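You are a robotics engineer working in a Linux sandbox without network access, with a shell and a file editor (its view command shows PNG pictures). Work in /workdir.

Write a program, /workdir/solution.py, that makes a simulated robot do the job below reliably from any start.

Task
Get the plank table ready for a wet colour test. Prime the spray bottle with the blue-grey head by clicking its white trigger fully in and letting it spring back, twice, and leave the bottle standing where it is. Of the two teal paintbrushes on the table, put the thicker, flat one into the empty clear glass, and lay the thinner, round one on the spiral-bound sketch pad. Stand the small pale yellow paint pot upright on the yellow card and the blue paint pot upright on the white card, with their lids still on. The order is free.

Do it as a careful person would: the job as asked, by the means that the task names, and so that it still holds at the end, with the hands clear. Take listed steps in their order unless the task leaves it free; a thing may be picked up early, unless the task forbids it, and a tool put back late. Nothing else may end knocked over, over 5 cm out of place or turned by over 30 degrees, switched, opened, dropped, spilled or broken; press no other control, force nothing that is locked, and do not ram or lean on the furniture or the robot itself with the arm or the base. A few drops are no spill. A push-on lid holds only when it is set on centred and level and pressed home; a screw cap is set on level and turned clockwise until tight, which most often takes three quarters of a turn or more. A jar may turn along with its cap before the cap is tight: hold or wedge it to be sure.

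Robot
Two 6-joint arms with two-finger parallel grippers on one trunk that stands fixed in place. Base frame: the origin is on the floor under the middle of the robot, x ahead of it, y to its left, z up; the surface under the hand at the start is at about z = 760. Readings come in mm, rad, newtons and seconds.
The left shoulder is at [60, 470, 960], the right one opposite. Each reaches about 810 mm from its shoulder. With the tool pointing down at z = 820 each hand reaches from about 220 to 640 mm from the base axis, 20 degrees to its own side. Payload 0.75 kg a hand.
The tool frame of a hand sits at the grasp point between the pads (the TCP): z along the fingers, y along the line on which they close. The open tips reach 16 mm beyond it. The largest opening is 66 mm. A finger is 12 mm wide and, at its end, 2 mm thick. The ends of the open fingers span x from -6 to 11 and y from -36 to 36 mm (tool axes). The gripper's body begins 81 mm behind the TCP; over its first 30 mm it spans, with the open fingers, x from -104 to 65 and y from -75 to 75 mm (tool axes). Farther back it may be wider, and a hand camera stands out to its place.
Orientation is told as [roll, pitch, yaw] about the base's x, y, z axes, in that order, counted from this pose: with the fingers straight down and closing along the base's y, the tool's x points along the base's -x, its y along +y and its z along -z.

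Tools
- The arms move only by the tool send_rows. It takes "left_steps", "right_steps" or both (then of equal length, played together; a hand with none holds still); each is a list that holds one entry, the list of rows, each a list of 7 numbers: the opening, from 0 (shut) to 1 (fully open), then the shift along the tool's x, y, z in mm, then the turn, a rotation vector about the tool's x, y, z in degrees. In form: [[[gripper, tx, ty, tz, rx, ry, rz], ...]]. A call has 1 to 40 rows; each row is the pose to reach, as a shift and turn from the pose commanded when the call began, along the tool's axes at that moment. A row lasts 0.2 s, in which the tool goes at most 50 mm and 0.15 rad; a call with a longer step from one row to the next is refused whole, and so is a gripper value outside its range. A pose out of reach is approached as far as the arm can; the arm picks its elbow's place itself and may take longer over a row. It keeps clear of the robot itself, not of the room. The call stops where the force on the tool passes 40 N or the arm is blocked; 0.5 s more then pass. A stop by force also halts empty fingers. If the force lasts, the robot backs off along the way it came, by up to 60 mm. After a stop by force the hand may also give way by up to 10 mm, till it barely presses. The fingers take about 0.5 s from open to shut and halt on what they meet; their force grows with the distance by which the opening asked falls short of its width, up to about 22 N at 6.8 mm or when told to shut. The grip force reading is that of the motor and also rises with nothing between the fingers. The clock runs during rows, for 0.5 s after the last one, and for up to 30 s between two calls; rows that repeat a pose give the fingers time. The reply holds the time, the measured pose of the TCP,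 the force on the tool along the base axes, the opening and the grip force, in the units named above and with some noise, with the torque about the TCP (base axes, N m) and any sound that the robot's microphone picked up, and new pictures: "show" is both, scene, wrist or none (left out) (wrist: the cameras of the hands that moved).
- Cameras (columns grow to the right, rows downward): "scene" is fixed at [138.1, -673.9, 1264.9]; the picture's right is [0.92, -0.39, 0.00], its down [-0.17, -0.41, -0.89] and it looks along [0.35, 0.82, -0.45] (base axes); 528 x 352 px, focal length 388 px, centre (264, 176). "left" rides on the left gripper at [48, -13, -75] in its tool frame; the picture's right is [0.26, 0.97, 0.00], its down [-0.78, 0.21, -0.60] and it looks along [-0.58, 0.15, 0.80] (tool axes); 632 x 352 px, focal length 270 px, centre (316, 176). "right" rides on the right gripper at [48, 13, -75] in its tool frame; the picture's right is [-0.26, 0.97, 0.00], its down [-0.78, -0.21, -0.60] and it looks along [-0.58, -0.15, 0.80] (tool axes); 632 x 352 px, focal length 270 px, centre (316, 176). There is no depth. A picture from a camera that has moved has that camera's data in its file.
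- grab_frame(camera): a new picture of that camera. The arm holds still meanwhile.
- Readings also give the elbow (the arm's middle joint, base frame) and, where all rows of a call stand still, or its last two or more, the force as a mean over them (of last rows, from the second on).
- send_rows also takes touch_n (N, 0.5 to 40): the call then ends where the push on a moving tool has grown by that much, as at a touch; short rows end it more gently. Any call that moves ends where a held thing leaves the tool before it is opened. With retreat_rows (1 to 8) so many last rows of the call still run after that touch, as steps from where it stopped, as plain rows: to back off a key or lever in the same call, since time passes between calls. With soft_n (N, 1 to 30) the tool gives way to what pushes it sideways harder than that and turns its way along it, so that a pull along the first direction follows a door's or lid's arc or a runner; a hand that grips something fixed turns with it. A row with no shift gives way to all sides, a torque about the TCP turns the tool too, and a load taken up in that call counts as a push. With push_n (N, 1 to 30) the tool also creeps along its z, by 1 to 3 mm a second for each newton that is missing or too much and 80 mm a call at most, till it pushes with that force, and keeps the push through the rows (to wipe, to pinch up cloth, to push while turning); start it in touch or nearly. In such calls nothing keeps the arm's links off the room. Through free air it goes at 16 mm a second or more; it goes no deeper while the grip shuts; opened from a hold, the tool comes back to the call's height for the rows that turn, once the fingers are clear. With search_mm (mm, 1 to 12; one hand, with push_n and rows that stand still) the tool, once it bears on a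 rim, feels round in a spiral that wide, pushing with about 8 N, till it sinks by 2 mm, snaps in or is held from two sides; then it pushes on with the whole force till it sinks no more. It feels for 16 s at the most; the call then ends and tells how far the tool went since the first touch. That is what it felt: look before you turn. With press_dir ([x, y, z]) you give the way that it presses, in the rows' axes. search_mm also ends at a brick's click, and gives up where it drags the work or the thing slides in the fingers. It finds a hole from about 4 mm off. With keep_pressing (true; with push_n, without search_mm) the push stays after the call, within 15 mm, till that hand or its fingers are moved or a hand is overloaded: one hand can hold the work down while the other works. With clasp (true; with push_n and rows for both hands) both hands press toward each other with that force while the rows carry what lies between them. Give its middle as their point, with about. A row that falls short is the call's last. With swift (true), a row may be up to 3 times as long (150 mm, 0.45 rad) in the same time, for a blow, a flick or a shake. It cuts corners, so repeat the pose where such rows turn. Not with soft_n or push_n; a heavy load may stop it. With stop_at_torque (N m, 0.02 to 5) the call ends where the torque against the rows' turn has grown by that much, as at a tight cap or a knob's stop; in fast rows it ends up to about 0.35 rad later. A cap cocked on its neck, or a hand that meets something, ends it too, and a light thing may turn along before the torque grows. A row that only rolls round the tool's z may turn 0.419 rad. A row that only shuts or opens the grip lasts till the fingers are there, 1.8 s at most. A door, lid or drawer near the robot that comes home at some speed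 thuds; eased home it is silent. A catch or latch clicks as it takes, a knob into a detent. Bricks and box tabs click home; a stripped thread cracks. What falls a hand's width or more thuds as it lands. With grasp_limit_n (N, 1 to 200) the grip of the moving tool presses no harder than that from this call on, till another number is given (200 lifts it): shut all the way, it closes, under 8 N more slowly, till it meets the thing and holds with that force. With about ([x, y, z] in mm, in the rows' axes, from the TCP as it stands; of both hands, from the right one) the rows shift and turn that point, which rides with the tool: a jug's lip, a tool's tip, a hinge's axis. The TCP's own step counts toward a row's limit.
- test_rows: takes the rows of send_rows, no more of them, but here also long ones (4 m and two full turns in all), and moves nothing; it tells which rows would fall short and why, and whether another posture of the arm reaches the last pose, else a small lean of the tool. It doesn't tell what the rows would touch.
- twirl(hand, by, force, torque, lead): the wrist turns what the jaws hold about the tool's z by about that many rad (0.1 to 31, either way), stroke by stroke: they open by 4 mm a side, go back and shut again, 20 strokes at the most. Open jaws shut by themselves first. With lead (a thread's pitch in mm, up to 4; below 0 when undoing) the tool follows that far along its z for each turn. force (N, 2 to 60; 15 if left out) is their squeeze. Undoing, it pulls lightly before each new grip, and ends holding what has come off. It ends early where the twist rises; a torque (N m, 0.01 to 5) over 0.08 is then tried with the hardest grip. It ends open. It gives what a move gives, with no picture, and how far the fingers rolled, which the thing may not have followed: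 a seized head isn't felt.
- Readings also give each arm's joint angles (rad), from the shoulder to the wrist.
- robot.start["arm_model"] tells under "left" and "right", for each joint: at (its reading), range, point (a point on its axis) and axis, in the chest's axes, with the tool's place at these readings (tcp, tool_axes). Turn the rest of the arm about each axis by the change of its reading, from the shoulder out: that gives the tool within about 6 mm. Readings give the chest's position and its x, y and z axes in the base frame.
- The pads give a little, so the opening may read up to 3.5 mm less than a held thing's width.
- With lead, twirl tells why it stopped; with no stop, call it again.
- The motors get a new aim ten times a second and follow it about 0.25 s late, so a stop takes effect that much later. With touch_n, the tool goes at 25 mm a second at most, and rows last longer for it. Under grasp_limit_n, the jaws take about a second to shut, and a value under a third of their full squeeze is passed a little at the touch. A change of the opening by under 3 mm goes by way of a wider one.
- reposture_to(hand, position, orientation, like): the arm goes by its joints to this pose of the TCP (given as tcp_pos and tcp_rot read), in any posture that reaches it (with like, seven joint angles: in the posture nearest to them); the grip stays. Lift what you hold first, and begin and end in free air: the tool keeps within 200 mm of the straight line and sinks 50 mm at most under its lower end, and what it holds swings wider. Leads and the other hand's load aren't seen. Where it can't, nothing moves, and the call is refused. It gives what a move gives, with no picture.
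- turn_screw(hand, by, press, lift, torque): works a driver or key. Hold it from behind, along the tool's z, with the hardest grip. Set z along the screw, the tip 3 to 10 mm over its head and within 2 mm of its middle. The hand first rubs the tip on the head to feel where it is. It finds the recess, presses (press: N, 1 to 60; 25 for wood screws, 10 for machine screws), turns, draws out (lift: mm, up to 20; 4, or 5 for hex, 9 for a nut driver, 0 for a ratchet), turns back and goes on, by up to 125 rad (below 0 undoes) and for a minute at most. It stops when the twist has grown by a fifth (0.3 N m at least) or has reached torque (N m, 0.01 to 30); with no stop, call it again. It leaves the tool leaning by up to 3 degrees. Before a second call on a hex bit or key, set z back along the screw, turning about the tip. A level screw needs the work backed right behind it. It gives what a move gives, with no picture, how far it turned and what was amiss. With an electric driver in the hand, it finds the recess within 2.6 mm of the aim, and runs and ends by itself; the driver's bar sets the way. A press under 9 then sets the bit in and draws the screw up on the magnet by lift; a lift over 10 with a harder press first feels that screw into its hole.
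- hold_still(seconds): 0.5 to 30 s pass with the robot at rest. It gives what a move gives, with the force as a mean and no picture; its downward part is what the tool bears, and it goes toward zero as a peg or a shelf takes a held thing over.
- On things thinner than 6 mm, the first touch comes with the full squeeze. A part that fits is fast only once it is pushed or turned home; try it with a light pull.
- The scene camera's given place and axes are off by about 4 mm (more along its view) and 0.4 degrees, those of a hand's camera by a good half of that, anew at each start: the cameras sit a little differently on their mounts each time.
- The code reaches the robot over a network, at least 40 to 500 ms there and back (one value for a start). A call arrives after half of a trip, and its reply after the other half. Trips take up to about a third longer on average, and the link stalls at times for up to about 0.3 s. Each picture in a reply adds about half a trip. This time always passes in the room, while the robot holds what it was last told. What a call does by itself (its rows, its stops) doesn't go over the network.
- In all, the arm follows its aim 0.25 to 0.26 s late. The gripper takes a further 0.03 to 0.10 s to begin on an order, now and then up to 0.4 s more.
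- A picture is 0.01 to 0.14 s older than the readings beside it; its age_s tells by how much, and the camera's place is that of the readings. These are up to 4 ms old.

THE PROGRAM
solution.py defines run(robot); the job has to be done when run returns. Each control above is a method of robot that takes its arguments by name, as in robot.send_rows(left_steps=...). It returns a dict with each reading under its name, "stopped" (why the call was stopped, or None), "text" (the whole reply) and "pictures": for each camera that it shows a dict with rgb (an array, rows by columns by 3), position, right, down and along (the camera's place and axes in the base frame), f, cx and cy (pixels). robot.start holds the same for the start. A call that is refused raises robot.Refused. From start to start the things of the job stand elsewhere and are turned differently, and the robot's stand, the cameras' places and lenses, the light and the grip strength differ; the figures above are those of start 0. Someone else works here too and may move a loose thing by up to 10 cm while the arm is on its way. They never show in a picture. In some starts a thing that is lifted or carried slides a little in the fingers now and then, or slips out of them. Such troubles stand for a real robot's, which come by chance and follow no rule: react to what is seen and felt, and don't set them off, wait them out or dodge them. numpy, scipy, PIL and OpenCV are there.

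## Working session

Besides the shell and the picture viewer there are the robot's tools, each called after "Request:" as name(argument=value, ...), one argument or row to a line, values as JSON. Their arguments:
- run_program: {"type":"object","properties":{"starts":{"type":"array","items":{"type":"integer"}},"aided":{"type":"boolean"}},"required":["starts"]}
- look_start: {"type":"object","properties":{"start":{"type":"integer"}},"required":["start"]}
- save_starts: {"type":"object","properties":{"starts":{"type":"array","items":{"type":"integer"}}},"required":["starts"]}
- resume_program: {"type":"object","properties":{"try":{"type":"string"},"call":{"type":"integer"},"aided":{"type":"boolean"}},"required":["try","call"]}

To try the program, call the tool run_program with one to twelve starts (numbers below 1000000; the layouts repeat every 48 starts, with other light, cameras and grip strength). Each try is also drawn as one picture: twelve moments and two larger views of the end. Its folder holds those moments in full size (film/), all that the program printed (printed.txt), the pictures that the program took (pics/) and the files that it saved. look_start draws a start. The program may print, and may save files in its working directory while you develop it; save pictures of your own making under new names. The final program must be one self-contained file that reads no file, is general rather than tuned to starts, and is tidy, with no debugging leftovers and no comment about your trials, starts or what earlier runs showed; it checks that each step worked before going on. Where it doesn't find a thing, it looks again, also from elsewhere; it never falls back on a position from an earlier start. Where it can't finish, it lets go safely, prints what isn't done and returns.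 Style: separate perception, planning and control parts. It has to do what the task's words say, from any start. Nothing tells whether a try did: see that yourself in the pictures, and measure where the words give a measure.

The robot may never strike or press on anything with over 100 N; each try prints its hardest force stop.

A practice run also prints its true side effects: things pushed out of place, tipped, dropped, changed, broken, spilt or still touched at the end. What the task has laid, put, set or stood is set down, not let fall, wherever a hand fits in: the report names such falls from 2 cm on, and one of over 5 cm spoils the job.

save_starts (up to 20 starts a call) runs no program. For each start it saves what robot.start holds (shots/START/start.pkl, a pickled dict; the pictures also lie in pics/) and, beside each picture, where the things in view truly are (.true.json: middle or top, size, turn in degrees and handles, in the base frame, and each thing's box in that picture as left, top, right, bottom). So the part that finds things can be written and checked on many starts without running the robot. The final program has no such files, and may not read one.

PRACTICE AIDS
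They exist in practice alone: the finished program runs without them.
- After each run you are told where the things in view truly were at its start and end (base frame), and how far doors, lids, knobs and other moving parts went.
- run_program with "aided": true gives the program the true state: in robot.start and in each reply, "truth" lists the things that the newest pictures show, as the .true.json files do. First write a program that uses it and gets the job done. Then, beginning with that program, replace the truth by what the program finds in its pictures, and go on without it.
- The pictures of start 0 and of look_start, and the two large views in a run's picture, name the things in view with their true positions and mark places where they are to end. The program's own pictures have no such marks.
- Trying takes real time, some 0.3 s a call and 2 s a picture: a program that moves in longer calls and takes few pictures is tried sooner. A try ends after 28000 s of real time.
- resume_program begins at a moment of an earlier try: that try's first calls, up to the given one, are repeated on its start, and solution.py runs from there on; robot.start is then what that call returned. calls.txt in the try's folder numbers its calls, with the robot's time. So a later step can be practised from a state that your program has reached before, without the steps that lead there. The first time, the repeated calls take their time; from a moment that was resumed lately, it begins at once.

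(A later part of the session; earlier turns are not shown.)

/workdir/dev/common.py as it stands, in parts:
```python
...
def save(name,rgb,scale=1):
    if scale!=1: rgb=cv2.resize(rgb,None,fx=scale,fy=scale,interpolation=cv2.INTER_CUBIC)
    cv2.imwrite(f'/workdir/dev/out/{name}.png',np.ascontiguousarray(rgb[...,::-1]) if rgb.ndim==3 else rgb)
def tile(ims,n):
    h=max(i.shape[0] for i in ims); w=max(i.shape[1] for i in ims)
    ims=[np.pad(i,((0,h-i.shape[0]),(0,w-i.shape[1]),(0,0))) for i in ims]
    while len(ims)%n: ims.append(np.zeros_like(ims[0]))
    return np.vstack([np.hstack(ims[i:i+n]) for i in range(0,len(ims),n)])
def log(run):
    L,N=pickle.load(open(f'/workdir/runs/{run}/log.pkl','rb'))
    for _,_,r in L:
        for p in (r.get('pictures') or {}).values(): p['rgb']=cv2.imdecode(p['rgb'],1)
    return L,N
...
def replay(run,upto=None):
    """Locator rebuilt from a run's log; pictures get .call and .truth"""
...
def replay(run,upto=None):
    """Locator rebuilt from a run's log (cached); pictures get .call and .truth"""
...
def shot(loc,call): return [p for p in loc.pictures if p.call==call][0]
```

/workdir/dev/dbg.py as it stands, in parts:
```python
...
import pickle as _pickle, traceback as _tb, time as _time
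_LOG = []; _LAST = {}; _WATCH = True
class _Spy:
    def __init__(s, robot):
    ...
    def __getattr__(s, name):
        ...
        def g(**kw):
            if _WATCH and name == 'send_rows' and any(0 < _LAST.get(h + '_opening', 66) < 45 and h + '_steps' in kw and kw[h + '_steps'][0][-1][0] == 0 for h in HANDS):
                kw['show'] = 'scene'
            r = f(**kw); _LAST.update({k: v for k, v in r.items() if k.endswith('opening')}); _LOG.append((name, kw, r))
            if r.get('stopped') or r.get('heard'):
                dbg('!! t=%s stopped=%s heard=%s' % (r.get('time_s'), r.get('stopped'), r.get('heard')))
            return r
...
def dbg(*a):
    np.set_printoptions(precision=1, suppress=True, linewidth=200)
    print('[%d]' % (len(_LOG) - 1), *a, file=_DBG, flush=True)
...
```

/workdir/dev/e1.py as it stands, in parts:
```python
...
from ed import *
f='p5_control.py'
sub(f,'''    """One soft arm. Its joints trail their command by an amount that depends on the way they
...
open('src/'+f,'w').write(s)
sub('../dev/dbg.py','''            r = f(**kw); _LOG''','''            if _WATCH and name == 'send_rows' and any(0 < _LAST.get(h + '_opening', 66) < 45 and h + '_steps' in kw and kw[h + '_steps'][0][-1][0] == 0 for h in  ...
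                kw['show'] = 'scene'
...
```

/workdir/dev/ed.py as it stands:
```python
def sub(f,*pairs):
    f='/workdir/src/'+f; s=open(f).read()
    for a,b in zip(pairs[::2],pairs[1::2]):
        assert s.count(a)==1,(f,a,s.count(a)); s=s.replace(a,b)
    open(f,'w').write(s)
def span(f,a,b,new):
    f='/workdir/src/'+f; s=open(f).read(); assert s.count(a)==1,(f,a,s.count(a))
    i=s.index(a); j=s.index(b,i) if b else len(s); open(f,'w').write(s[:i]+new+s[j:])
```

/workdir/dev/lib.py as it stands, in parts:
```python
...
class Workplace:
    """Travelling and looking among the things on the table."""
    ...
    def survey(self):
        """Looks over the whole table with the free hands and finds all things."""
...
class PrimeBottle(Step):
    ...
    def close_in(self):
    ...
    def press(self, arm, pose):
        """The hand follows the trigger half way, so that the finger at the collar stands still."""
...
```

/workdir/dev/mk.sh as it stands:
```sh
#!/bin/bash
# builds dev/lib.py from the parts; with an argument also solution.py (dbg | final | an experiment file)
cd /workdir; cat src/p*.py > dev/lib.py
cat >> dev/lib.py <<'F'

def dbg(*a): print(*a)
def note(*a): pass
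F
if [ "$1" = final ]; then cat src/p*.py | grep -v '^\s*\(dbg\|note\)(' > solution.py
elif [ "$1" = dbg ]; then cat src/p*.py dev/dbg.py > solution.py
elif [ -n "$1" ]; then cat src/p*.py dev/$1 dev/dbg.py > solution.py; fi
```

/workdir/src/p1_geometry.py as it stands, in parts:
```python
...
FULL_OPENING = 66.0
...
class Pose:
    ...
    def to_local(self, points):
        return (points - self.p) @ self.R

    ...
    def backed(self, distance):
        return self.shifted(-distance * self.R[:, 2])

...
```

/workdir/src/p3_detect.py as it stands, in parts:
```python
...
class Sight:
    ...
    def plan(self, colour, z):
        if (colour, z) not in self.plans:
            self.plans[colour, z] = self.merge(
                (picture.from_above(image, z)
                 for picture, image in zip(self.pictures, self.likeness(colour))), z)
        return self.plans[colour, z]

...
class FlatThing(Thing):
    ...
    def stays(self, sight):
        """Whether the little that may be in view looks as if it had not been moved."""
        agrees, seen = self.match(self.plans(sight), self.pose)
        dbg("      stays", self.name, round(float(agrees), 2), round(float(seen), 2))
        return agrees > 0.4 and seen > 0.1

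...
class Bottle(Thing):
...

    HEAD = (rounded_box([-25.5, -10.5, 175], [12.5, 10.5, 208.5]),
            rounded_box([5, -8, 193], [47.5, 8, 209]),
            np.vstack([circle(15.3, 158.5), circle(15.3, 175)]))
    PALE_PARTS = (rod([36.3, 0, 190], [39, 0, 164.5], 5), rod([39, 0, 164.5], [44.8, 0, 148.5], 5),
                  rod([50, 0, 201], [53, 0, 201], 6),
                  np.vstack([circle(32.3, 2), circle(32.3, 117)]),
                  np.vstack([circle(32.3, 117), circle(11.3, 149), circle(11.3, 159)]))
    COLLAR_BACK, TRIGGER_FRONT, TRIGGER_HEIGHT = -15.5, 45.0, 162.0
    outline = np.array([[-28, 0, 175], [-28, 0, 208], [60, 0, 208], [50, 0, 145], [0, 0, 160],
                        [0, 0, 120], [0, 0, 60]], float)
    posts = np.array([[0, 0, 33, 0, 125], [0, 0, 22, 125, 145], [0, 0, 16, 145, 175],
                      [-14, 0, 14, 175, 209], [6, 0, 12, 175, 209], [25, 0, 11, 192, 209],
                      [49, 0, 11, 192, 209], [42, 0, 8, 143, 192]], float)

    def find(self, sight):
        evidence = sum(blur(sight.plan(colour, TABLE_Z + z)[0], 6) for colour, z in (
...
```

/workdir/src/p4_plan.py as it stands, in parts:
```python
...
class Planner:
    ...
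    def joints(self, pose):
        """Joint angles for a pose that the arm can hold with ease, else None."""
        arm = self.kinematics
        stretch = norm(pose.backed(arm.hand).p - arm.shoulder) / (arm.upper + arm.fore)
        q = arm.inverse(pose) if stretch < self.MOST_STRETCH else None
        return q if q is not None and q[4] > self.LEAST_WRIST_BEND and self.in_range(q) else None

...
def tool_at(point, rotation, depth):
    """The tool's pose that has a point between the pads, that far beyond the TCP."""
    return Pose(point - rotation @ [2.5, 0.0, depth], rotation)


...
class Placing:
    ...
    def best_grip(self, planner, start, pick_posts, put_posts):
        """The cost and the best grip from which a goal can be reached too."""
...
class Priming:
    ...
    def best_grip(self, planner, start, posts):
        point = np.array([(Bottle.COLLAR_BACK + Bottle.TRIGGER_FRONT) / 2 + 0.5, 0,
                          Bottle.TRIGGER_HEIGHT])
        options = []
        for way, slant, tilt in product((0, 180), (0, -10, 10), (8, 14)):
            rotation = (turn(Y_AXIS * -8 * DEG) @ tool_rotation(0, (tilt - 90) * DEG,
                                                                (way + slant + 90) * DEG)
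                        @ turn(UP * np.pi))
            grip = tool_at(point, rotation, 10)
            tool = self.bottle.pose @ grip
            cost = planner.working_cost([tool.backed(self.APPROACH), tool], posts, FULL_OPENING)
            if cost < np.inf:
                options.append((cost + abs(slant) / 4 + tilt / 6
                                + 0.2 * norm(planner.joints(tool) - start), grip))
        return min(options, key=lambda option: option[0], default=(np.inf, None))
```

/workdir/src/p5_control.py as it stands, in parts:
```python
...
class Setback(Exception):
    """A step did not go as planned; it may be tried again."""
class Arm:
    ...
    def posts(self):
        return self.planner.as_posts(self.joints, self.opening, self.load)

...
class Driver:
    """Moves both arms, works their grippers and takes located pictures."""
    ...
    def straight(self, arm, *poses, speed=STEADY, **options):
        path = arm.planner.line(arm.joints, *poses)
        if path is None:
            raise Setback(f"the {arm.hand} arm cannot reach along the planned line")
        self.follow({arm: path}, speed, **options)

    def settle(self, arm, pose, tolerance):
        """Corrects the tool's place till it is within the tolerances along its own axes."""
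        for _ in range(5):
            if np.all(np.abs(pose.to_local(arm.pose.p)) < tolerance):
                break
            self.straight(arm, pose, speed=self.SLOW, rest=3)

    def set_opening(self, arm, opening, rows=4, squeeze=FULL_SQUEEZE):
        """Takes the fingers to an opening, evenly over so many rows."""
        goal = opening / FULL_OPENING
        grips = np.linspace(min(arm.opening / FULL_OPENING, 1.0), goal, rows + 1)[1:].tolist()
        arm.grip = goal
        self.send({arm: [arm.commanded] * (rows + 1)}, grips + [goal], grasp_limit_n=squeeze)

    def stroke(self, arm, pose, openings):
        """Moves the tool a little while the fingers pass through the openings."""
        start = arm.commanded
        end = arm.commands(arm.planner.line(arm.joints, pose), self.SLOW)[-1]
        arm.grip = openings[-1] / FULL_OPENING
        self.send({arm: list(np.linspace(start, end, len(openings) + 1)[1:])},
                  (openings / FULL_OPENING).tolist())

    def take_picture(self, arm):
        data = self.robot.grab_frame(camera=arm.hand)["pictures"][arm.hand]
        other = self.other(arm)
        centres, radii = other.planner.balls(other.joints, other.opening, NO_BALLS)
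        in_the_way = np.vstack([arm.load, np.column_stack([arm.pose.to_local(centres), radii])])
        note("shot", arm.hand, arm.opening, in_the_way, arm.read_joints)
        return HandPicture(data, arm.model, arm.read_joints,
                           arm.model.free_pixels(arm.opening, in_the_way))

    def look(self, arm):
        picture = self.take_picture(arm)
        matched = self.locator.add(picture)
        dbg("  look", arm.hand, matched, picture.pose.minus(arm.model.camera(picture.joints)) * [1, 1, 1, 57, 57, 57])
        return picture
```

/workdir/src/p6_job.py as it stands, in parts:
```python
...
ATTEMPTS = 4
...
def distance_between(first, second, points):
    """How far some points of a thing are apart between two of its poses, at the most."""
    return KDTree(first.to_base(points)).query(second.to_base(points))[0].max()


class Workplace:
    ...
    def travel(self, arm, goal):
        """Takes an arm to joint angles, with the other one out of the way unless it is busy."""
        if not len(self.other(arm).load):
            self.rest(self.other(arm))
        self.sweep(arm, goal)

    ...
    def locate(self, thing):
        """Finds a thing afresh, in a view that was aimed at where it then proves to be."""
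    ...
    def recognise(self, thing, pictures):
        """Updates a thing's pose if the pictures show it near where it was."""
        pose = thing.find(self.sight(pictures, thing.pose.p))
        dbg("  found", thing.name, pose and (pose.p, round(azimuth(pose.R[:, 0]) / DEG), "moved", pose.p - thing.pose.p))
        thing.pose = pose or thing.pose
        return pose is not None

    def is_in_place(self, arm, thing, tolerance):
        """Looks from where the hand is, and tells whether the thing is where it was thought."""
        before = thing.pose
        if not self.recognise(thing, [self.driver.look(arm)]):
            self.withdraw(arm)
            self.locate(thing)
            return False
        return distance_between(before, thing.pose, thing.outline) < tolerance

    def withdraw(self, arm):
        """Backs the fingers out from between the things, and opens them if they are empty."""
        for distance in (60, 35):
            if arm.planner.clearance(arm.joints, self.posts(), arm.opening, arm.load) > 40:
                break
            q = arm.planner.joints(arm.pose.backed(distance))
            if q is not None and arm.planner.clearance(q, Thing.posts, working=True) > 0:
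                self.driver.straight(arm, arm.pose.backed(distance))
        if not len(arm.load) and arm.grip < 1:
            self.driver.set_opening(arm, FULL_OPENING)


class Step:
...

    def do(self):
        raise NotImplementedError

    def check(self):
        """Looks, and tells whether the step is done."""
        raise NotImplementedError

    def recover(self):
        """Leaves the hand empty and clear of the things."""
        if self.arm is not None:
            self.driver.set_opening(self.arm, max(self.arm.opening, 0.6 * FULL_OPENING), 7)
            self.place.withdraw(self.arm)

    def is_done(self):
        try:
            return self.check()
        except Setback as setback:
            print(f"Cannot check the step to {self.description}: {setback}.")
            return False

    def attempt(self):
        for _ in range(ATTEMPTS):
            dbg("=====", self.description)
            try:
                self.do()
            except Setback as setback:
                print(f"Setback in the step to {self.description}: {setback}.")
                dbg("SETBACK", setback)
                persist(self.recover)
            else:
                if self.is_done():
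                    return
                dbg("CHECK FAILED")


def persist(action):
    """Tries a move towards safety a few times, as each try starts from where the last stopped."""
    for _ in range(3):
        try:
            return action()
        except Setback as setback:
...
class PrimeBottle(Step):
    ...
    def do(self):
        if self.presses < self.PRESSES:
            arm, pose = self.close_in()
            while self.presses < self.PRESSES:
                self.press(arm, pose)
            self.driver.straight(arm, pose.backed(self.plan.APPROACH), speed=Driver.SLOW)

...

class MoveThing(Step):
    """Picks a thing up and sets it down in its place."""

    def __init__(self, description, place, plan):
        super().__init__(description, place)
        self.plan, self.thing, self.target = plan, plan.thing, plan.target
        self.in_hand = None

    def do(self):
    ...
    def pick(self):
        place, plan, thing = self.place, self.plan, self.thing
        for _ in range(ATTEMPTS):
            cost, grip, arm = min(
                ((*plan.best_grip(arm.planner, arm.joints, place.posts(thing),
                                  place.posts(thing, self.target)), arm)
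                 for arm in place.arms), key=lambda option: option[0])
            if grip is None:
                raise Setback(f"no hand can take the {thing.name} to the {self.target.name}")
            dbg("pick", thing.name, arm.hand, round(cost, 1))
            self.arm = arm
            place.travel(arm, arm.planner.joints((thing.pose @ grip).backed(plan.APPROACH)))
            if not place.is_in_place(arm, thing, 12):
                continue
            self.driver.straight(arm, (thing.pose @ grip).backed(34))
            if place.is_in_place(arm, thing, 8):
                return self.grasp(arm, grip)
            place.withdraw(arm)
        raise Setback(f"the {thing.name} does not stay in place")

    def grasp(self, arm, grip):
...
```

```bash
cd /workdir; for s in 0 1 2 3 4 5; do echo "--- $s"; awk '/===== stand the yellow/{exit} {print}' runs/009_start$s/dbg.txt | grep "found\|at bottle\|pressed\|!!\|SETB" | cut -c1-140; done; grep -h "!!" runs/009*/dbg.txt | grep -v click; grep -h "grasped" runs/009*/dbg.txt
```

```text
--- 0
[24]   found spray bottle (array([483.4,  41. , 760. ]), 90, 'moved', array([2.1, 2.2, 0. ]))
[28]   found spray bottle (array([483.6,  42.1, 760. ]), 91, 'moved', array([0.2, 1.1, 0. ]))
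[30]   found spray bottle (array([483.4,  42.4, 760. ]), 90, 'moved', array([-0.2,  0.2,  0. ]))
[32]   at bottle [-0.4 -0.8  1.1]
[34] !! t=83.9 stopped=None heard=click
[35]   pressed 50.0 21.3
[39] !! t=93.0 stopped=None heard=click
[40]   pressed 49.5 21.7
[46]   found spray bottle (array([476.5,  44.2, 760. ]), 97, 'moved', array([-6.9,  1.9,  0. ]))
--- 1
[23]   found spray bottle (array([487.6, -61.6, 760. ]), 90, 'moved', array([-0.2, -0.5,  0. ]))
[27]   found spray bottle (array([488.5, -61.4, 760. ]), 91, 'moved', array([0.9, 0.2, 0. ]))
[29]   found spray bottle (array([488.1, -61.2, 760. ]), 91, 'moved', array([-0.4,  0.1,  0. ]))
[31]   at bottle [ 0.6 -0.4  0.2]
[33] !! t=83.3 stopped=None heard=click
[34]   pressed 49.6 25.9
[38] !! t=92.0 stopped=None heard=click
[39]   pressed 49.7 25.3
[45]   found spray bottle (array([486.5, -62.1, 760. ]), 88, 'moved', array([-1.6, -0.9,  0. ]))
--- 2
[23]   found spray bottle (array([484.5,  32.5, 760. ]), 90, 'moved', array([1.2, 1.6, 0. ]))
[27]   found spray bottle (array([484.6,  33.2, 760. ]), 91, 'moved', array([0.1, 0.8, 0. ]))
[29]   found spray bottle (array([484.6,  33.1, 760. ]), 90, 'moved', array([ 0. , -0.1,  0. ]))
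[31]   at bottle [-0.1 -0.8 -0.4]
[33] !! t=77.9 stopped=None heard=click
[34]   pressed 49.9 24.6
[38] !! t=85.9 stopped=None heard=click
[39]   pressed 49.6 24.4
[45]   found spray bottle (array([491.8,  36. , 760. ]), 66, 'moved', array([7.1, 2.9, 0. ]))
[50]   found spray bottle (array([491.8,  36.4, 760. ]), 66, 'moved', array([0. , 0.4, 0. ]))
--- 3
[23]   found spray bottle (array([543.2,  39.2, 760. ]), 91, 'moved', array([-0.6,  0.5,  0. ]))
[27]   found spray bottle (array([543.6,  39.4, 760. ]), 92, 'moved', array([0.4, 0.1, 0. ]))
[29]   found spray bottle (array([543.4,  39.4, 760. ]), 91, 'moved', array([-0.2,  0. ,  0. ]))
[31]   at bottle [ 0.6 -0.1 -0.4]
[33] !! t=86.2 stopped=None heard=click
[34]   pressed 50.0 20.4
[38] !! t=95.9 stopped=None heard=click
[39]   pressed 49.4 20.0
[45]   found spray bottle (array([534.4,  44.1, 760. ]), 105, 'moved', array([-9. ,  4.8,  0. ]))
[47]   found spray bottle (array([533.9,  43.5, 760. ]), 103, 'moved', array([-0.5, -0.6,  0. ]))
--- 4
[23]   found spray bottle (array([479.5,  88.8, 760. ]), 91, 'moved', array([ 1.5, -1.2,  0. ]))
[28]   found spray bottle (array([479.6,  88.8, 760. ]), 92, 'moved', array([0.1, 0. , 0. ]))
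[30]   found spray bottle (array([479.1,  88.9, 760. ]), 90, 'moved', array([-0.5,  0.1,  0. ]))
[35]   at bottle [ 0.9 -1.  -1.3]
[37] !! t=87.4 stopped=None heard=click
[38]   pressed 50.1 23.7
[42] !! t=96.3 stopped=None heard=click
[43]   pressed 49.5 24.8
[48]   found spray bottle (array([478.5,  86.4, 760. ]), 88, 'moved', array([-0.6, -2.5,  0. ]))
--- 5
[23]   found spray bottle (array([486.9,  32.8, 760. ]), 90, 'moved', array([ 1.9, -0.6,  0. ]))
[27]   found spray bottle (array([486.9,  32.8, 760. ]), 92, 'moved', array([0., 0., 0.]))
[29]   found spray bottle (array([486.5,  32.9, 760. ]), 90, 'moved', array([-0.4,  0.1,  0. ]))
[32]   at bottle [-0.  -1.4  1.3]
[34] !! t=88.1 stopped=None heard=click
[35]   pressed 50.0 30.4
[39] !! t=97.8 stopped=None heard=click
[40]   pressed 49.9 30.2
[46]   found spray bottle (array([485.2,  30.8, 760. ]), 91, 'moved', array([-1.2, -2.1,  0. ]))
[53]   grasped 38.8 6.5 [-0.6 -0.1  1.8]
[77]   grasped 38.6 7.1 [-1.3  0.6  3.4]
[112]   grasped 6.9 17.4 [-4.1  5.3 -3.5]
[138]   grasped 10.8 22.1 [ 1.7 -1.1  1.4]
[199]   grasped 10.8 19.3 [-1.1  4.   0.6]
[55]   grasped 38.9 6.3 [-0.6  1.4  2.3]
[75]   grasped 40.7 7.3 [-0.4  3.2 -2. ]
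[250]   grasped 10.6 25.8 [-0.3 -0.1  1. ]
[363]   grasped 39.0 6.8 [ 0.7 -1.6  1.2]
[60]   grasped 39.4 7.0 [-1.  -0.3  0.4]
[81]   grasped 40.2 7.7 [-1.7 -2.1  0.2]
[165]   grasped 39.6 7.1 [-1.2  0.   1.5]
[55]   grasped 40.9 6.2 [ 0.8 -0.3  0.5]
[77]   grasped 41.3 6.6 [-1.6  1.4 -0.7]
[95]   grasped 6.1 7.6 [ 0.2 -0.8 -0.2]
[119]   grasped 10.6 22.7 [-2.2  0.6  1.6]
[56]   grasped 39.9 6.9 [ 1.9 -1.   1.5]
[75]   grasped 41.0 6.6 [-1.7  0.2  0.6]
[153]   grasped 41.1 7.0 [ 0.5 -1.3 -0.3]
[229]   grasped 38.5 6.1 [ 1.  -1.6  2. ]
[56]   grasped 41.0 8.1 [-0.9 -0.8  1.5]
[76]   grasped 39.3 7.0 [-0.7  0.1  2.4]
[174]   grasped 10.3 30.6 [-0.5  0.4  1.3]
```

```bash
cd /workdir; awk '/===== lay the round/{f=1} f{print; n++} n>32{exit}' runs/009_start5/dbg.txt | cut -c1-140; grep -n "white card" runs/009_start1/dbg.txt | tail -32 | cut -c1-140
```

```text
[85] ===== lay the round brush on the sketch pad
[85] pick round brush right 2.3
[88]   move right [ 506.9 -267.9  835. ] err [ 0.  -0.  -0.3] open 65.9
[89]   look right True [ 0.2  0.4 -0.9  0.1 -0.   0.1]
[89]   found round brush None
[89] view ['round brush'] right 1.5
[90]   move right [ 468.6 -243.5  859.4] err [-3.3  1.3 -1.7] open 65.9
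[91]   look right True [ 1.1 -0.3 -0.1  0.2 -0.2  0. ]
[91]       flat round brush [ 421.8 -218. ] 150 0.71 0.71 True
[91]   found round brush (array([ 421.8, -218. ,  760. ]), 150, 'moved', array([-0.5,  0. ,  0. ]))
[91] pick round brush right 2.0
[92]   move right [ 506.6 -266.7  836.8] err [0.2 1.2 1.6] open 65.9
[93]   look right True [-0.2  0.8 -0.4  0.  -0.   0.1]
[93]   found round brush None
[93] view ['round brush'] right 1.5
[94]   move right [ 473.1 -244.9  861. ] err [ 1.7 -0.  -0. ] open 65.9
[95]   look right True [ 1.  -0.4 -0.2  0.1 -0.1 -0. ]
[95]       flat round brush [ 421.8 -218. ] 150 0.68 0.68 True
[95]   found round brush (array([ 421.8, -218. ,  760. ]), 150, 'moved', array([0., 0., 0.]))
[95] pick round brush right 2.0
[96]   move right [ 506.2 -268.   834.5] err [-0.2 -0.2 -0.7] open 65.9
[97]   look right True [-0.1  0.5 -0.4  0.   0.1  0.1]
[97]   found round brush None
[97] view ['round brush'] right 1.5
[98]   move right [ 470.7 -244.7  859.9] err [-0.7  0.2 -1.1] open 65.9
[99]   look right True [ 1.1 -0.5 -0.2  0.1 -0.2  0. ]
[99]       flat round brush [ 421.8 -218. ] 150 0.69 0.69 True
[99]   found round brush (array([ 421.8, -218. ,  760. ]), 150, 'moved', array([0., 0., 0.]))
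[99] pick round brush right 2.0
[100]   move right [ 506.6 -267.4  835.1] err [ 0.2  0.5 -0.1] open 65.9
[101]   look right True [-0.5  0.6 -0.5 -0.   0.   0.1]
[101]   found round brush None
[101] view ['round brush'] right 1.5
509:[319]   found white card None
510:[319] view ['white card'] right 1.5
513:[321]   found white card None
514:[321] view ['white card'] right 1.9
517:[323]   found white card None
552:[341]       flat white card [ 673.8 -350.8] 176 0.55 0.54 True
553:[341]       flat white card [ 673.  -276.2] 350 0.48 0.48 True
554:[341]       flat white card [ 673.5 -281.5] 8 0.46 0.46 True
555:[341]       flat white card [ 650.8 -324. ] 87 0.54 0.54 True
568:[341] survey [('spray bottle', [488.0, -61.0, 760.0]), ('glass', [558.0, 69.0, 760.0]), ('sketch pad', [664.0, -308.0, 760.0]), ('yellow
594:[353] ===== stand the blue pot on the white card
611:[366]       stays white card 0.89 0.47
617:[371] view ['blue pot', 'white card'] right 1.5
620:[374]       flat white card [ 394. -200.] 270 0.83 0.82 True
621:[374]       flat white card [ 396.5 -201. ] 268 0.71 0.71 True
622:[374]   found white card (array([ 394., -200.,  760.]), -90, 'moved', array([0. , 0.8, 0. ]))
793:[478] view ['blue pot', 'white card'] right 1.8
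796:[481]   found white card None
797:[481] view ['white card'] right 1.5
800:[483]   found white card None
801:[483] view ['white card'] right 2.1
804:[485]   found white card None
805:[485] view ['white card'] right 2.3
808:[490]   found white card None
843:[509]       flat white card [ 673.5 -351. ] 177 0.55 0.54 True
844:[509]       flat white card [ 674.8 -273. ] 174 0.48 0.47 True
845:[509]       flat white card [ 650.5 -324. ] 87 0.54 0.54 True
846:[509]       flat white card [ 691.  -326.2] 87 0.52 0.51 True
859:[509] survey [('spray bottle', [488.0, -61.0, 760.0]), ('glass', [558.0, 69.0, 760.0]), ('sketch pad', [663.0, -308.0, 760.0]), ('yellow
860:[509] view ['white card'] right 1.5
864:[513]       flat white card [ 395.  -200.2] 90 0.83 0.82 True
865:[513]   found white card (array([ 395. , -200.2,  760. ]), 90, 'moved', array([ 1. , -0.2,  0. ]))
```

```bash
cd /workdir; cat > dev/t1.py <<'E'
import sys; sys.path.insert(0,'dev')
from common import *
for s,a,b in ((2,27,43),(3,27,43),(0,28,44)):
    L,N=log(f'009_start{s}'); print('start',s)
    for c in range(a,b):
        n,kw,r=L[c]
        if n!='send_rows': continue
        for h in ('left','right'):
            if h+'_steps' in kw:
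                rows=np.array(kw[h+'_steps'][0])
                print(c,h,len(rows),'cmd',rows[-1,1:4],'tcp',np.array(r[h+'_tcp_pos']),np.array(r[h+'_tcp_rot'])*57.3,'open',r[h+'_opening'],'F',np.array(r[h+'_force']),r.get('heard') or '')
E
python dev/t1.py; ls runs/009_start2/film | head -20
```

```text
start 2
28 left 13 cmd [-5.9 -4.  37.2] tcp [447.7  44.3 934.1] [-49.3  73.4 131.8] open 66.2 F [-7.6 15.9  4.4] 
30 left 8 cmd [ 1.1  0.9 14.8] tcp [462.4  43.5 931.6] [-48.6  73.5 132.7] open 66.2 F [-8.8 16.4  3.8] 
31 left 7 cmd [-0.2 -0.3  9.9] tcp [471.7  44.9 929.8] [-49.1  73.4 131.9] open 66.2 F [-8.9 15.1  4.7] 
32 left 3 cmd [0. 0. 0.] tcp [471.9  43.7 929.9] [-49.4  73.4 131.2] open 61.3 F [-6.7  8.6  2.8] 
33 left 7 cmd [-1.6  3.1 -1.2] tcp [472.3  42.  929. ] [-48.   73.7 133. ] open 50.9 F [-7.7 16.3  4.2] click
34 left 3 cmd [0. 0. 0.] tcp [472.1  41.7 928.9] [-47.   73.8 134.1] open 49.9 F [-7.1 14.1  3.6] 
35 left 7 cmd [19.2 -9.4 -2.7] tcp [472.5  42.6 929.9] [-51.6  73.5 129.3] open 62.1 F [  9.  -19.1  -7.8] 
36 left 4 cmd [0. 0. 0.] tcp [472.5  42.7 930.3] [-52.1  73.5 128.8] open 66.1 F [  8.9 -18.5  -6.7] 
37 left 3 cmd [0. 0. 0.] tcp [472.4  43.1 930.4] [-51.8  73.5 129. ] open 61.2 F [  8.1 -18.8  -9.4] 
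38 left 7 cmd [-20.   10.6   2.1] tcp [472.9  39.9 929.9] [-46.8  74.2 134.1] open 50.8 F [-6.9 16.9  4.6] click
39 left 3 cmd [0. 0. 0.] tcp [473.2  39.1 929.8] [-46.4  74.2 134.6] open 49.6 F [-2.8  5.2  3.1] 
40 left 7 cmd [19.2 -9.4 -2.7] tcp [472.9  42.4 928.4] [-50.4  73.3 130.2] open 61.9 F [  9.1 -18.7  -8.9] 
41 left 4 cmd [0. 0. 0.] tcp [472.9  42.6 928.6] [-50.9  73.3 129.7] open 65.1 F [  9.3 -17.9  -7.5] 
42 left 19 cmd [ -0.1  -0.9 -61.2] tcp [414.7  42.8 941.6] [-47.9  73.7 133.1] open 65.1 F [  9.1 -17.2  -6.9] 
start 3
28 left 13 cmd [-0.9  2.1 37.8] tcp [499.9  43.6 930.7] [-61.6  79.2 119.7] open 65.7 F [-9.4 14.5  4.6] 
30 left 8 cmd [ 0.7 -1.1 14.1] tcp [513.6  45.4 930.1] [-61.1  78.7 119.8] open 65.7 F [-8.5 11.6  3.6] 
31 left 7 cmd [-0.3  0.4 10.4] tcp [523.6  45.1 929.3] [-63.3  79.  117.2] open 65.7 F [-10.2  13.8   4.9] 
32 left 3 cmd [0. 0. 0.] tcp [523.8  45.  929.2] [-63.4  79.  117.1] open 63.2 F [-8.5 12.   5.7] 
33 left 7 cmd [-1.7  5.  -2.5] tcp [525.   42.1 928.2] [-59.7  79.2 121.3] open 51.0 F [-9.3 16.3  5.2] click
34 left 3 cmd [0. 0. 0.] tcp [524.6  41.3 928.1] [-59.2  79.6 121.7] open 50.0 F [-1.6  4.4  4.3] 
35 left 7 cmd [ 24.1 -10.6  -0.4] tcp [525.   46.1 931. ] [-63.6  79.1 117.3] open 61.7 F [  7.2 -12.9  -7.5] 
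36 left 4 cmd [0. 0. 0.] tcp [525.   46.3 931.3] [-63.7  79.1 117.1] open 64.8 F [  8.1 -12.7  -6.9] 
37 left 3 cmd [0. 0. 0.] tcp [524.8  46.4 931.8] [-63.9  79.  117. ] open 60.9 F [  8.5 -10.8  -6.6] 
38 left 7 cmd [-24.6  10.4  -0.3] tcp [523.9  41.4 931.2] [-61.   79.7 120. ] open 50.4 F [-7.7 16.2  6.6] click
39 left 3 cmd [0. 0. 0.] tcp [524.   41.  931.1] [-61.1  79.8 119.9] open 49.4 F [-3.3  5.9  5. ] 
40 left 7 cmd [ 23.9 -10.7  -0.1] tcp [525.7  45.3 930.6] [-63.8  79.2 116.8] open 62.0 F [  8.2 -14.2  -9.5] 
41 left 4 cmd [0. 0. 0.] tcp [525.7  45.5 930.9] [-63.7  79.3 116.9] open 64.8 F [  8.8 -12.2  -7.8] 
42 left 20 cmd [  0.    1.  -62.5] tcp [465.9  43.5 937.6] [-61.4  79.2 119.3] open 64.9 F [  9.2 -16.   -8.6] 
start 0
29 left 12 cmd [ 7.  -0.2 36.1] tcp [448.5  64.2 918.9] [-15.2  72.2 168.2] open 66.2 F [-8.2 13.5  3.4] 
31 left 9 cmd [ 0.5  0.3 16.4] tcp [465.4  64.6 914.2] [-14.6  72.7 168. ] open 66.2 F [-9.7 14.3  4.4] 
32 left 7 cmd [ 0.6 -0.1  8.8] tcp [474.9  65.9 911.7] [-15.   72.3 167.2] open 66.2 F [-9.2 13.5  4.7] 
33 left 3 cmd [0. 0. 0.] tcp [475.5  64.9 911.9] [-15.   72.4 166.8] open 61.3 F [-5.1  5.4  3.6] 
34 left 7 cmd [-0.8  5.6 -3.3] tcp [472.5  60.9 911.2] [-13.1  72.3 169.1] open 51.8 F [-7.2 18.1  3.8] click
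35 left 3 cmd [0. 0. 0.] tcp [472.4  60.6 911.1] [-13.1  72.3 169. ] open 50.0 F [-3.6  9.6  2.5] 
36 left 7 cmd [20.5 -6.8 -4. ] tcp [474.5  63.4 913.2] [-14.3  72.5 167.7] open 62.5 F [  9.3 -18.3  -8.4] 
37 left 4 cmd [0. 0. 0.] tcp [474.4  63.5 913.5] [-14.   72.6 168. ] open 66.1 F [  8.7 -16.8  -8.1] 
38 left 3 cmd [0. 0. 0.] tcp [474.5  63.6 914. ] [-13.5  72.7 168.5] open 61.2 F [  7.  -15.6  -7.8] 
39 left 7 cmd [-20.7   6.2   3.6] tcp [473.3  59.6 913.4] [-13.   72.3 169.1] open 51.6 F [-8.  17.7  4.6] click
40 left 3 cmd [0. 0. 0.] tcp [473.2  58.7 913. ] [-13.2  72.5 169. ] open 49.5 F [-5.7 15.4  4.5] 
41 left 7 cmd [20.5 -6.8 -4. ] tcp [475.3  64.3 913.1] [-14.4  72.5 167.8] open 62.0 F [  8.  -17.9  -8.6] 
42 left 4 cmd [0. 0. 0.] tcp [475.4  64.5 913.3] [-14.3  72.6 167.8] open 66.1 F [  7.2 -12.5  -7.4] 
43 left 19 cmd [ -7.1   0.  -61.3] tcp [414.6  61.1 927.2] [-13.6  72.3 168.2] open 66.1 F [  9.3 -16.2  -8.6] 
00_0s.png
01_47s.png
02_78s.png
03_116s.png
04_151s.png
05_168s.png
06_210s.png
07_229s.png
08_294s.png
09_434s.png
10_466s.png
11_576s.png
```

```bash
cd /workdir; cat > dev/x_bottle.py <<'E'

def run(robot):
    place = Workplace(robot)
    place.survey()
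    step = PrimeBottle("prime", place)
    arm, pose = step.close_in()
    global _SHOW
    _SHOW = 'wrist'
    step.press(arm, pose); step.press(arm, pose)
    place.driver.straight(arm, pose.backed(60), speed=Driver.SLOW)
E
python - <<'E'
import sys; sys.path.insert(0,'dev')
from ed import *
sub('../dev/dbg.py',"            r = f(**kw); _LAST","            if _SHOW and name == 'send_rows': kw['show'] = _SHOW\n            r = f(**kw); _LAST","_WATCH = True\n","_WATCH = True; _SHOW = None\n")
sub('p5_control.py','''        goal = opening / FULL_OPENING
''','''        goal = min(opening / FULL_OPENING, 1.0)
''')
E
dev/mk.sh x_bottle.py
```

```text
(no output)
```

Request:
run_program(
  starts=[2,3],
  aided=true,
)

```text
start 2: the program ran to its end; ended at 99 s after 41 calls; force stops 0; side effects: mister trigger was pressed out of turn; picture: runs/010_start2/film.png
truly, at the start (base frame, mm): spray bottle trigger middle [485.0, 78.0, 928.0], turned to -0.0 degrees (shut 0.0, open 20.0); flat paintbrush middle [425.0, 334.0, 767.0], turned -8.0 degrees; mixing glass middle [661.0, 174.0, 797.0], turned -171.0 degrees; round paintbrush middle [453.0, -230.0, 764.0], turned 150.0 degrees; sketch pad middle [618.0, -86.0, 769.0], turned 8.0 degrees; paint pot middle [450.0, 200.0, 770.0], turned 90.0 degrees; painting card middle [390.0, 180.0, 760.0], turned 90.0 degrees; paint pot middle [470.0, -90.0, 770.0], turned 90.0 degrees; painting card middle [376.0, 11.0, 760.0], turned -97.0 degrees; water spray bottle middle [485.0, 51.0, 864.0], turned 90.0 degrees; paint pot lid middle [470.0, -90.0, 781.0], turned 90.0 degrees; paint pot lid middle [450.0, 200.0, 781.0], turned 90.0 degrees; paint pot lid middle [420.0, -315.0, 781.0], turned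 -69.0 degrees; paint pot middle [420.0, -315.0, 770.0], turned -69.0 degrees; top page middle [617.0, -89.0, 772.0], turned to -0.0 degrees (shut 0.0, open 182.0)
truly, at the end (base frame, mm): spray bottle trigger middle [495.0, 80.0, 928.0], turned to -0.0 degrees (shut 0.0, open 20.0); flat paintbrush middle [425.0, 334.0, 767.0], turned -8.0 degrees; mixing glass middle [661.0, 174.0, 797.0], turned -171.0 degrees; round paintbrush middle [453.0, -230.0, 764.0], turned 150.0 degrees; sketch pad middle [618.0, -86.0, 769.0], turned 8.0 degrees; paint pot middle [450.0, 200.0, 770.0], turned 90.0 degrees; painting card middle [390.0, 180.0, 760.0], turned 90.0 degrees; paint pot middle [470.0, -90.0, 770.0], turned 90.0 degrees; painting card middle [376.0, 11.0, 760.0], turned -97.0 degrees; water spray bottle middle [487.0, 55.0, 864.0], turned 72.0 degrees; paint pot lid middle [470.0, -90.0, 781.0], turned 90.0 degrees; paint pot lid middle [450.0, 200.0, 781.0], turned 90.0 degrees; top page middle [617.0, -89.0, 772.0], turned to -0.0 degrees (shut 0.0, open 182.0); paint pot lid middle [450.0, -500.0, 781.0], turned 90.0 degrees; paint pot lid middle [425.0, -440.0, 781.0], turned 157.0 degrees; paint pot middle [425.0, -440.0, 770.0], turned 157.0 degrees
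truly, parts that move: spray bottle trigger turns from 0 (shut) to 20 (open) degrees: -0 at the start, -0 to 20 on the way, -0 at the end; top page turns from 0 (shut) to 182 (open) degrees: -0 at the start, -0 to -0 on the way, -0 at the end
Traceback (most recent call last):
  File "solution.py", line 2024, in run
    _run(_Spy(robot))
    ~~~~^^^^^^^^^^^^^
  File "solution.py", line 1992, in run
    step.press(arm, pose); step.press(arm, pose)
                           ~~~~~~~~~~^^^^^^^^^^^
  File "solution.py", line 1778, in press
    raise Setback("the trigger did not click")
<run_path>.Setback: the trigger did not click

cpu 30.1

start 3: the program ran to its end; ended at 111 s after 42 calls; force stops 0; side effects: none; picture: runs/010_start3/film.png
truly, at the start (base frame, mm): spray bottle trigger middle [535.0, 78.0, 928.0], turned to -0.0 degrees (shut 0.0, open 20.0); flat paintbrush middle [478.0, 283.0, 767.0], turned -1.0 degrees; mixing glass middle [634.0, 226.0, 797.0], turned -118.0 degrees; round paintbrush middle [503.0, -230.0, 764.0], turned 143.0 degrees; sketch pad middle [609.0, -182.0, 769.0], turned -180.0 degrees; paint pot middle [500.0, 200.0, 770.0], turned 90.0 degrees; painting card middle [440.0, 180.0, 760.0], turned 90.0 degrees; paint pot middle [520.0, -90.0, 770.0], turned 90.0 degrees; painting card middle [431.0, -82.0, 760.0], turned 93.0 degrees; water spray bottle middle [535.0, 51.0, 864.0], turned 90.0 degrees; paint pot lid middle [520.0, -90.0, 781.0], turned 90.0 degrees; paint pot lid middle [500.0, 200.0, 781.0], turned 90.0 degrees; paint pot lid middle [470.0, -315.0, 781.0], turned -69.0 degrees; paint pot middle [470.0, -315.0, 770.0], turned -69.0 degrees; top page middle [610.0, -180.0, 772.0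], turned to -0.0 degrees (shut 0.0, open 182.0); paint pot lid middle [505.0, -380.0, 781.0], turned -136.0 degrees
truly, at the end (base frame, mm): spray bottle trigger middle [537.0, 78.0, 928.0], turned to -0.0 degrees (shut 0.0, open 20.0); flat paintbrush middle [478.0, 283.0, 767.0], turned -1.0 degrees; mixing glass middle [634.0, 226.0, 797.0], turned -118.0 degrees; round paintbrush middle [503.0, -230.0, 764.0], turned 143.0 degrees; sketch pad middle [609.0, -182.0, 769.0], turned -180.0 degrees; paint pot middle [500.0, 200.0, 770.0], turned 90.0 degrees; painting card middle [440.0, 180.0, 760.0], turned 90.0 degrees; painting card middle [431.0, -82.0, 760.0], turned 93.0 degrees; water spray bottle middle [537.0, 51.0, 864.0], turned 89.0 degrees; paint pot lid middle [500.0, 200.0, 781.0], turned 90.0 degrees; paint pot lid middle [520.0, -90.0, 781.0], turned 90.0 degrees; top page middle [610.0, -180.0, 772.0], turned to -0.0 degrees (shut 0.0, open 182.0); paint pot lid middle [475.0, -440.0, 781.0], turned 157.0 degrees; paint pot lid middle [500.0, -500.0, 781.0], turned 90.0 degrees; ink pad middle [465.0, -595.0, 766.0], turned 94.0 degrees; paint pot middle [475.0, -440.0, 770.0], turned 157.0 degrees
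truly, parts that move: spray bottle trigger turns from 0 (shut) to 20 (open) degrees: -0 at the start, -0 to 20 on the way, -0 at the end; top page turns from 0 (shut) to 182 (open) degrees: -0 at the start, -0 to -0 on the way, -0 at the end
cpu 30.0
```

```bash
cd /workdir; cat > dev/t1.py <<'E'
import sys; sys.path.insert(0,'dev')
from common import *
ims=[]
for run in sys.argv[1:]:
    L,N=log(run); print(run)
    for c,(n,kw,r) in enumerate(L):
        if c>=28 and r.get('pictures'):
            T={t['name']:t for t in r.get('truth',[])}; b=T.get('water spray bottle',{}); t=T.get('spray bottle trigger',{})
            print(c,n,r.get('left_opening'),r.get('left_grasp_force'),r.get('left_tcp_pos'),'|',b.get('centre'),b.get('yaw'),b.get('tilt'),'|',t.get('centre'),{k:v for k,v in t.items() if k in('angle','at','value','position','open')},r.get('heard') or '')
            if run==sys.argv[1]: ims.append(list(r['pictures'].values())[0]['rgb'][:300,100:540])
print(t)
save('a',tile(ims[:12],4),0.75)
E
python dev/t1.py 010_start2 010_start3
```

```text
010_start2
29 grab_frame None None None | [485.0, 51.0, 864.0] 90.0 0 | [485.0, 78.0, 928.0] {} 
32 send_rows 61.5 1.7 [472.0, 44.6, 928.6] | [485.0, 52.0, 864.0] 90.0 0 | [485.0, 79.0, 928.0] {} 
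33 send_rows 50.6 13.9 [471.9, 41.4, 927.8] | [485.0, 55.0, 864.0] 90.0 0 | [486.0, 72.0, 929.0] {} click
34 send_rows 49.7 25.2 [472.3, 41.1, 927.8] | [486.0, 54.0, 864.0] 90.0 1 | [486.0, 71.0, 929.0] {} 
35 send_rows 62.0 0.4 [471.2, 42.5, 927.6] | [486.0, 49.0, 864.0] 89.0 1 | [486.0, 77.0, 928.0] {} 
36 send_rows 65.1 0.2 [471.0, 44.0, 926.7] | [486.0, 49.0, 864.0] 89.0 0 | [486.0, 76.0, 928.0] {} 
37 send_rows 61.5 1.3 [471.0, 44.0, 927.1] | [486.0, 50.0, 864.0] 89.0 1 | [486.0, 78.0, 928.0] {} 
38 send_rows 47.2 0.1 [472.5, 40.2, 928.6] | [487.0, 55.0, 864.0] 73.0 0 | [495.0, 80.0, 928.0] {} 
39 send_rows 40.1 0.2 [472.3, 39.8, 928.6] | [487.0, 57.0, 864.0] 73.0 1 | [494.0, 83.0, 928.0] {} 
40 send_rows 61.9 0.1 [471.5, 44.3, 925.9] | [487.0, 55.0, 864.0] 72.0 0 | [495.0, 80.0, 928.0] {} 
41 send_rows 65.1 0.1 [471.9, 45.2, 926.1] | [487.0, 55.0, 864.0] 72.0 0 | [495.0, 80.0, 928.0] {} 
010_start3
29 grab_frame None None None | [535.0, 51.0, 864.0] 90.0 0 | [535.0, 78.0, 928.0] {} 
32 send_rows 63.3 1.0 [523.1, 45.3, 930.4] | [535.0, 51.0, 864.0] 90.0 0 | [535.0, 78.0, 928.0] {} 
33 send_rows 51.7 14.5 [524.7, 41.4, 929.5] | [536.0, 53.0, 865.0] 90.0 1 | [537.0, 71.0, 929.0] {} click
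34 send_rows 50.7 22.1 [524.4, 41.1, 929.4] | [536.0, 53.0, 864.0] 90.0 1 | [536.0, 70.0, 929.0] {} 
35 send_rows 61.6 0.6 [523.8, 44.0, 928.4] | [536.0, 50.0, 864.0] 90.0 0 | [536.0, 77.0, 928.0] {} 
36 send_rows 64.7 0.3 [523.8, 45.2, 928.2] | [536.0, 50.0, 864.0] 90.0 0 | [536.0, 77.0, 928.0] {} 
37 send_rows 61.3 0.8 [523.8, 45.1, 928.4] | [536.0, 51.0, 864.0] 90.0 1 | [536.0, 79.0, 928.0] {} 
38 send_rows 50.0 15.1 [524.8, 43.0, 927.8] | [537.0, 56.0, 865.0] 90.0 1 | [538.0, 72.0, 930.0] {} click
39 send_rows 49.9 18.8 [524.5, 42.2, 927.9] | [537.0, 55.0, 865.0] 90.0 2 | [537.0, 71.0, 930.0] {} 
40 send_rows 62.4 0.2 [524.9, 44.9, 928.6] | [537.0, 51.0, 864.0] 89.0 0 | [537.0, 78.0, 928.0] {} 
41 send_rows 66.2 0.0 [524.9, 45.0, 928.9] | [537.0, 51.0, 864.0] 89.0 0 | [537.0, 78.0, 928.0] {} 
42 send_rows 66.2 0.1 [465.7, 43.7, 935.4] | [537.0, 51.0, 864.0] 89.0 0 | [537.0, 78.0, 928.0] {} 
{'name': 'spray bottle trigger', 'centre': [537.0, 78.0, 928.0], 'handles': [[537.0, 82.0, 926.0]], 'moves': 'turns', 'axis': [-1.0, 0.01, 0.0], 'pivot': [537.0, 74.0, 954.0], 'now': -0.0, 'shut_open': [0.0, 20.0]}
```

View /workdir/dev/out/a.png

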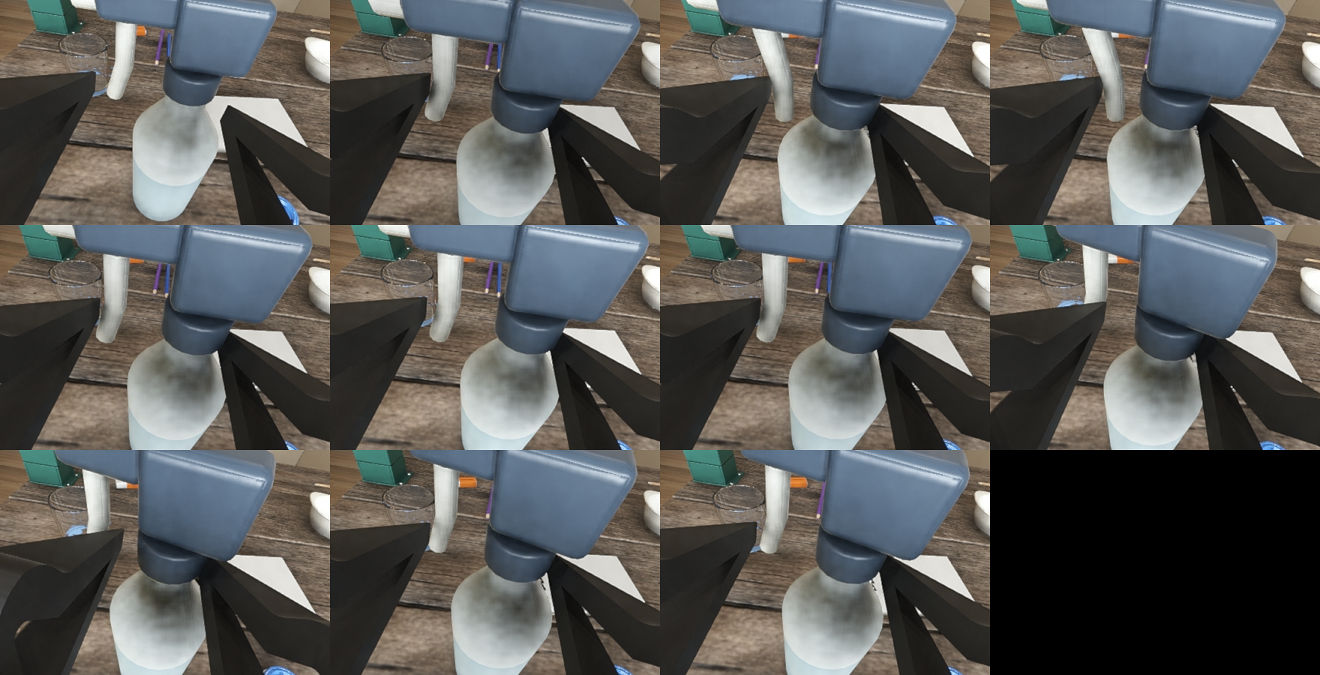

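```bash
cd /workdir; cat > dev/e1.py <<'E'
import sys; sys.path.insert(0,'dev')
from ed import *
sub('p4_plan.py','grip = tool_at(point, rotation, 10)','grip = tool_at(point, rotation, 4)','/ 2 + 0.5, 0,','/ 2, 0,')
sub('p3_detect.py','-15.5, 45.0, 162.0','-15.5, 45.0, 161.5')
span('p5_control.py','    def stroke(self','    def take_picture','')
f='p6_job.py'
span(f,'    def do(self):\n        if self.presses','    def recover(self):\n        if self.arm is not None:\n            self.driver.set_opening(self.arm, FULL','''    def do(self):
        if self.presses < self.PRESSES:
            self.close_in()
        while self.presses < self.PRESSES:
            self.press()
            if not self.place.is_in_place(self.arm, self.bottle, 5):
                break
        self.back_out()

''')
span(f,'    def do(self):\n        if self.presses','class MoveThing','''    def do(self):
        while self.presses < self.PRESSES:
            self.close_in()
            self.press()
            while self.presses < self.PRESSES and self.place.stays(self.arm, self.bottle, 4):
                self.press()
            self.back_out()

    def recover(self):
        if self.arm is not None:
            self.driver.set_opening(self.arm, FULL_OPENING, 7)
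            self.place.withdraw(self.arm)

    def close_in(self):
        place, driver, bottle = self.place, self.driver, self.bottle
        place.locate(bottle)
        for _ in range(ATTEMPTS):
            _, grip, arm = min(
                ((*self.plan.best_grip(arm.planner, arm.joints, place.posts(bottle)), arm)
                 for arm in place.arms), key=lambda option: option[0])
            if grip is None:
                raise Setback("no hand can reach round the trigger")
            self.arm = arm
            if place.approach(arm, bottle, grip, ((self.plan.APPROACH, 12), (30, 5))):
                pose = bottle.pose @ grip
                driver.straight(arm, pose.backed(16), speed=Driver.SLOW, rest=3)
                driver.settle(arm, pose.backed(16), [1.5, 0.8, 2.0])
                driver.straight(arm, pose, speed=Driver.SLOW, rest=3)
                driver.settle(arm, pose, 2.5)
                dbg("  at bottle", pose.to_local(arm.pose.p))
                return
        raise Setback("the bottle does not stay in place")

    def press(self):
        """Pinches the trigger towards the collar, so that the bottle is not pushed over."""
        driver, arm, earlier = self.driver, self.arm, len(self.driver.sounds)
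        driver.set_opening(arm, 41, 10)
        dbg("  pressed", arm.opening, driver.reply[arm.hand + "_grasp_force"])
        driver.set_opening(arm, FULL_OPENING, 12)
        if "click" not in driver.sounds[earlier:]:
            raise Setback("the trigger did not click")
        self.presses += 1

    def back_out(self):
        pose = self.arm.pose
        self.driver.straight(self.arm, pose.backed(self.plan.APPROACH), speed=Driver.SLOW)

    def check(self):
        self.place.locate(self.bottle)
        return self.presses >= self.PRESSES


''')
span(f,'    def is_in_place(self','    def withdraw(self','''    def stays(self, arm, thing, tolerance):
        """Looks from where the hand is, and tells whether the thing is where it was thought."""
        before = thing.pose
        return (self.recognise(thing, [self.driver.look(arm)])
                and distance_between(before, thing.pose, thing.outline) < tolerance)

    def approach(self, arm, thing, grip, stops):
        """Closes in on a grip, looking again at each stop: a distance and the tolerance there.

        If the thing is not where it was thought, it is located anew and False is returned.
        """
        for number, (distance, tolerance) in enumerate(stops):
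            pose = (thing.pose @ grip).backed(distance)
            if number == 0:
                self.travel(arm, arm.planner.joints(pose))
            else:
                self.driver.straight(arm, pose, speed=1.5 * Driver.SLOW)
            if not self.stays(arm, thing, tolerance):
                self.withdraw(arm)
                self.locate(thing)
                return False
        return True

''')
span(f,'''            place.travel(arm, arm.planner.joints((thing.pose @ grip).backed(plan.APPROACH)))''','        raise Setback(f"the {thing.name} does not stay','''            if place.approach(arm, thing, grip, ((plan.APPROACH, 12), (34, 8))):
                return self.grasp(arm, grip)
''')
E
python dev/e1.py; cat > dev/x_bottle.py <<'E'

def run(robot):
    place = Workplace(robot)
    place.survey()
    step = PrimeBottle("prime", place)
    global _SHOW
    _SHOW = 'wrist'
    step.attempt()
E
dev/mk.sh x_bottle.py; cat > dev/t1.py <<'E'
import sys; sys.path.insert(0,'dev')
from common import *; import lib; from lib import *
loc,L,N=replay('009_start5')
ims=[]
for c in (89,91):
    p=shot(loc,c); im=p.rgb.copy(); im[~p.free]=im[~p.free]*0.8+np.uint8([40,0,0]); ims.append(im)
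save('a',tile(ims,2))
E
python dev/t1.py
```

```text
(no output)
```

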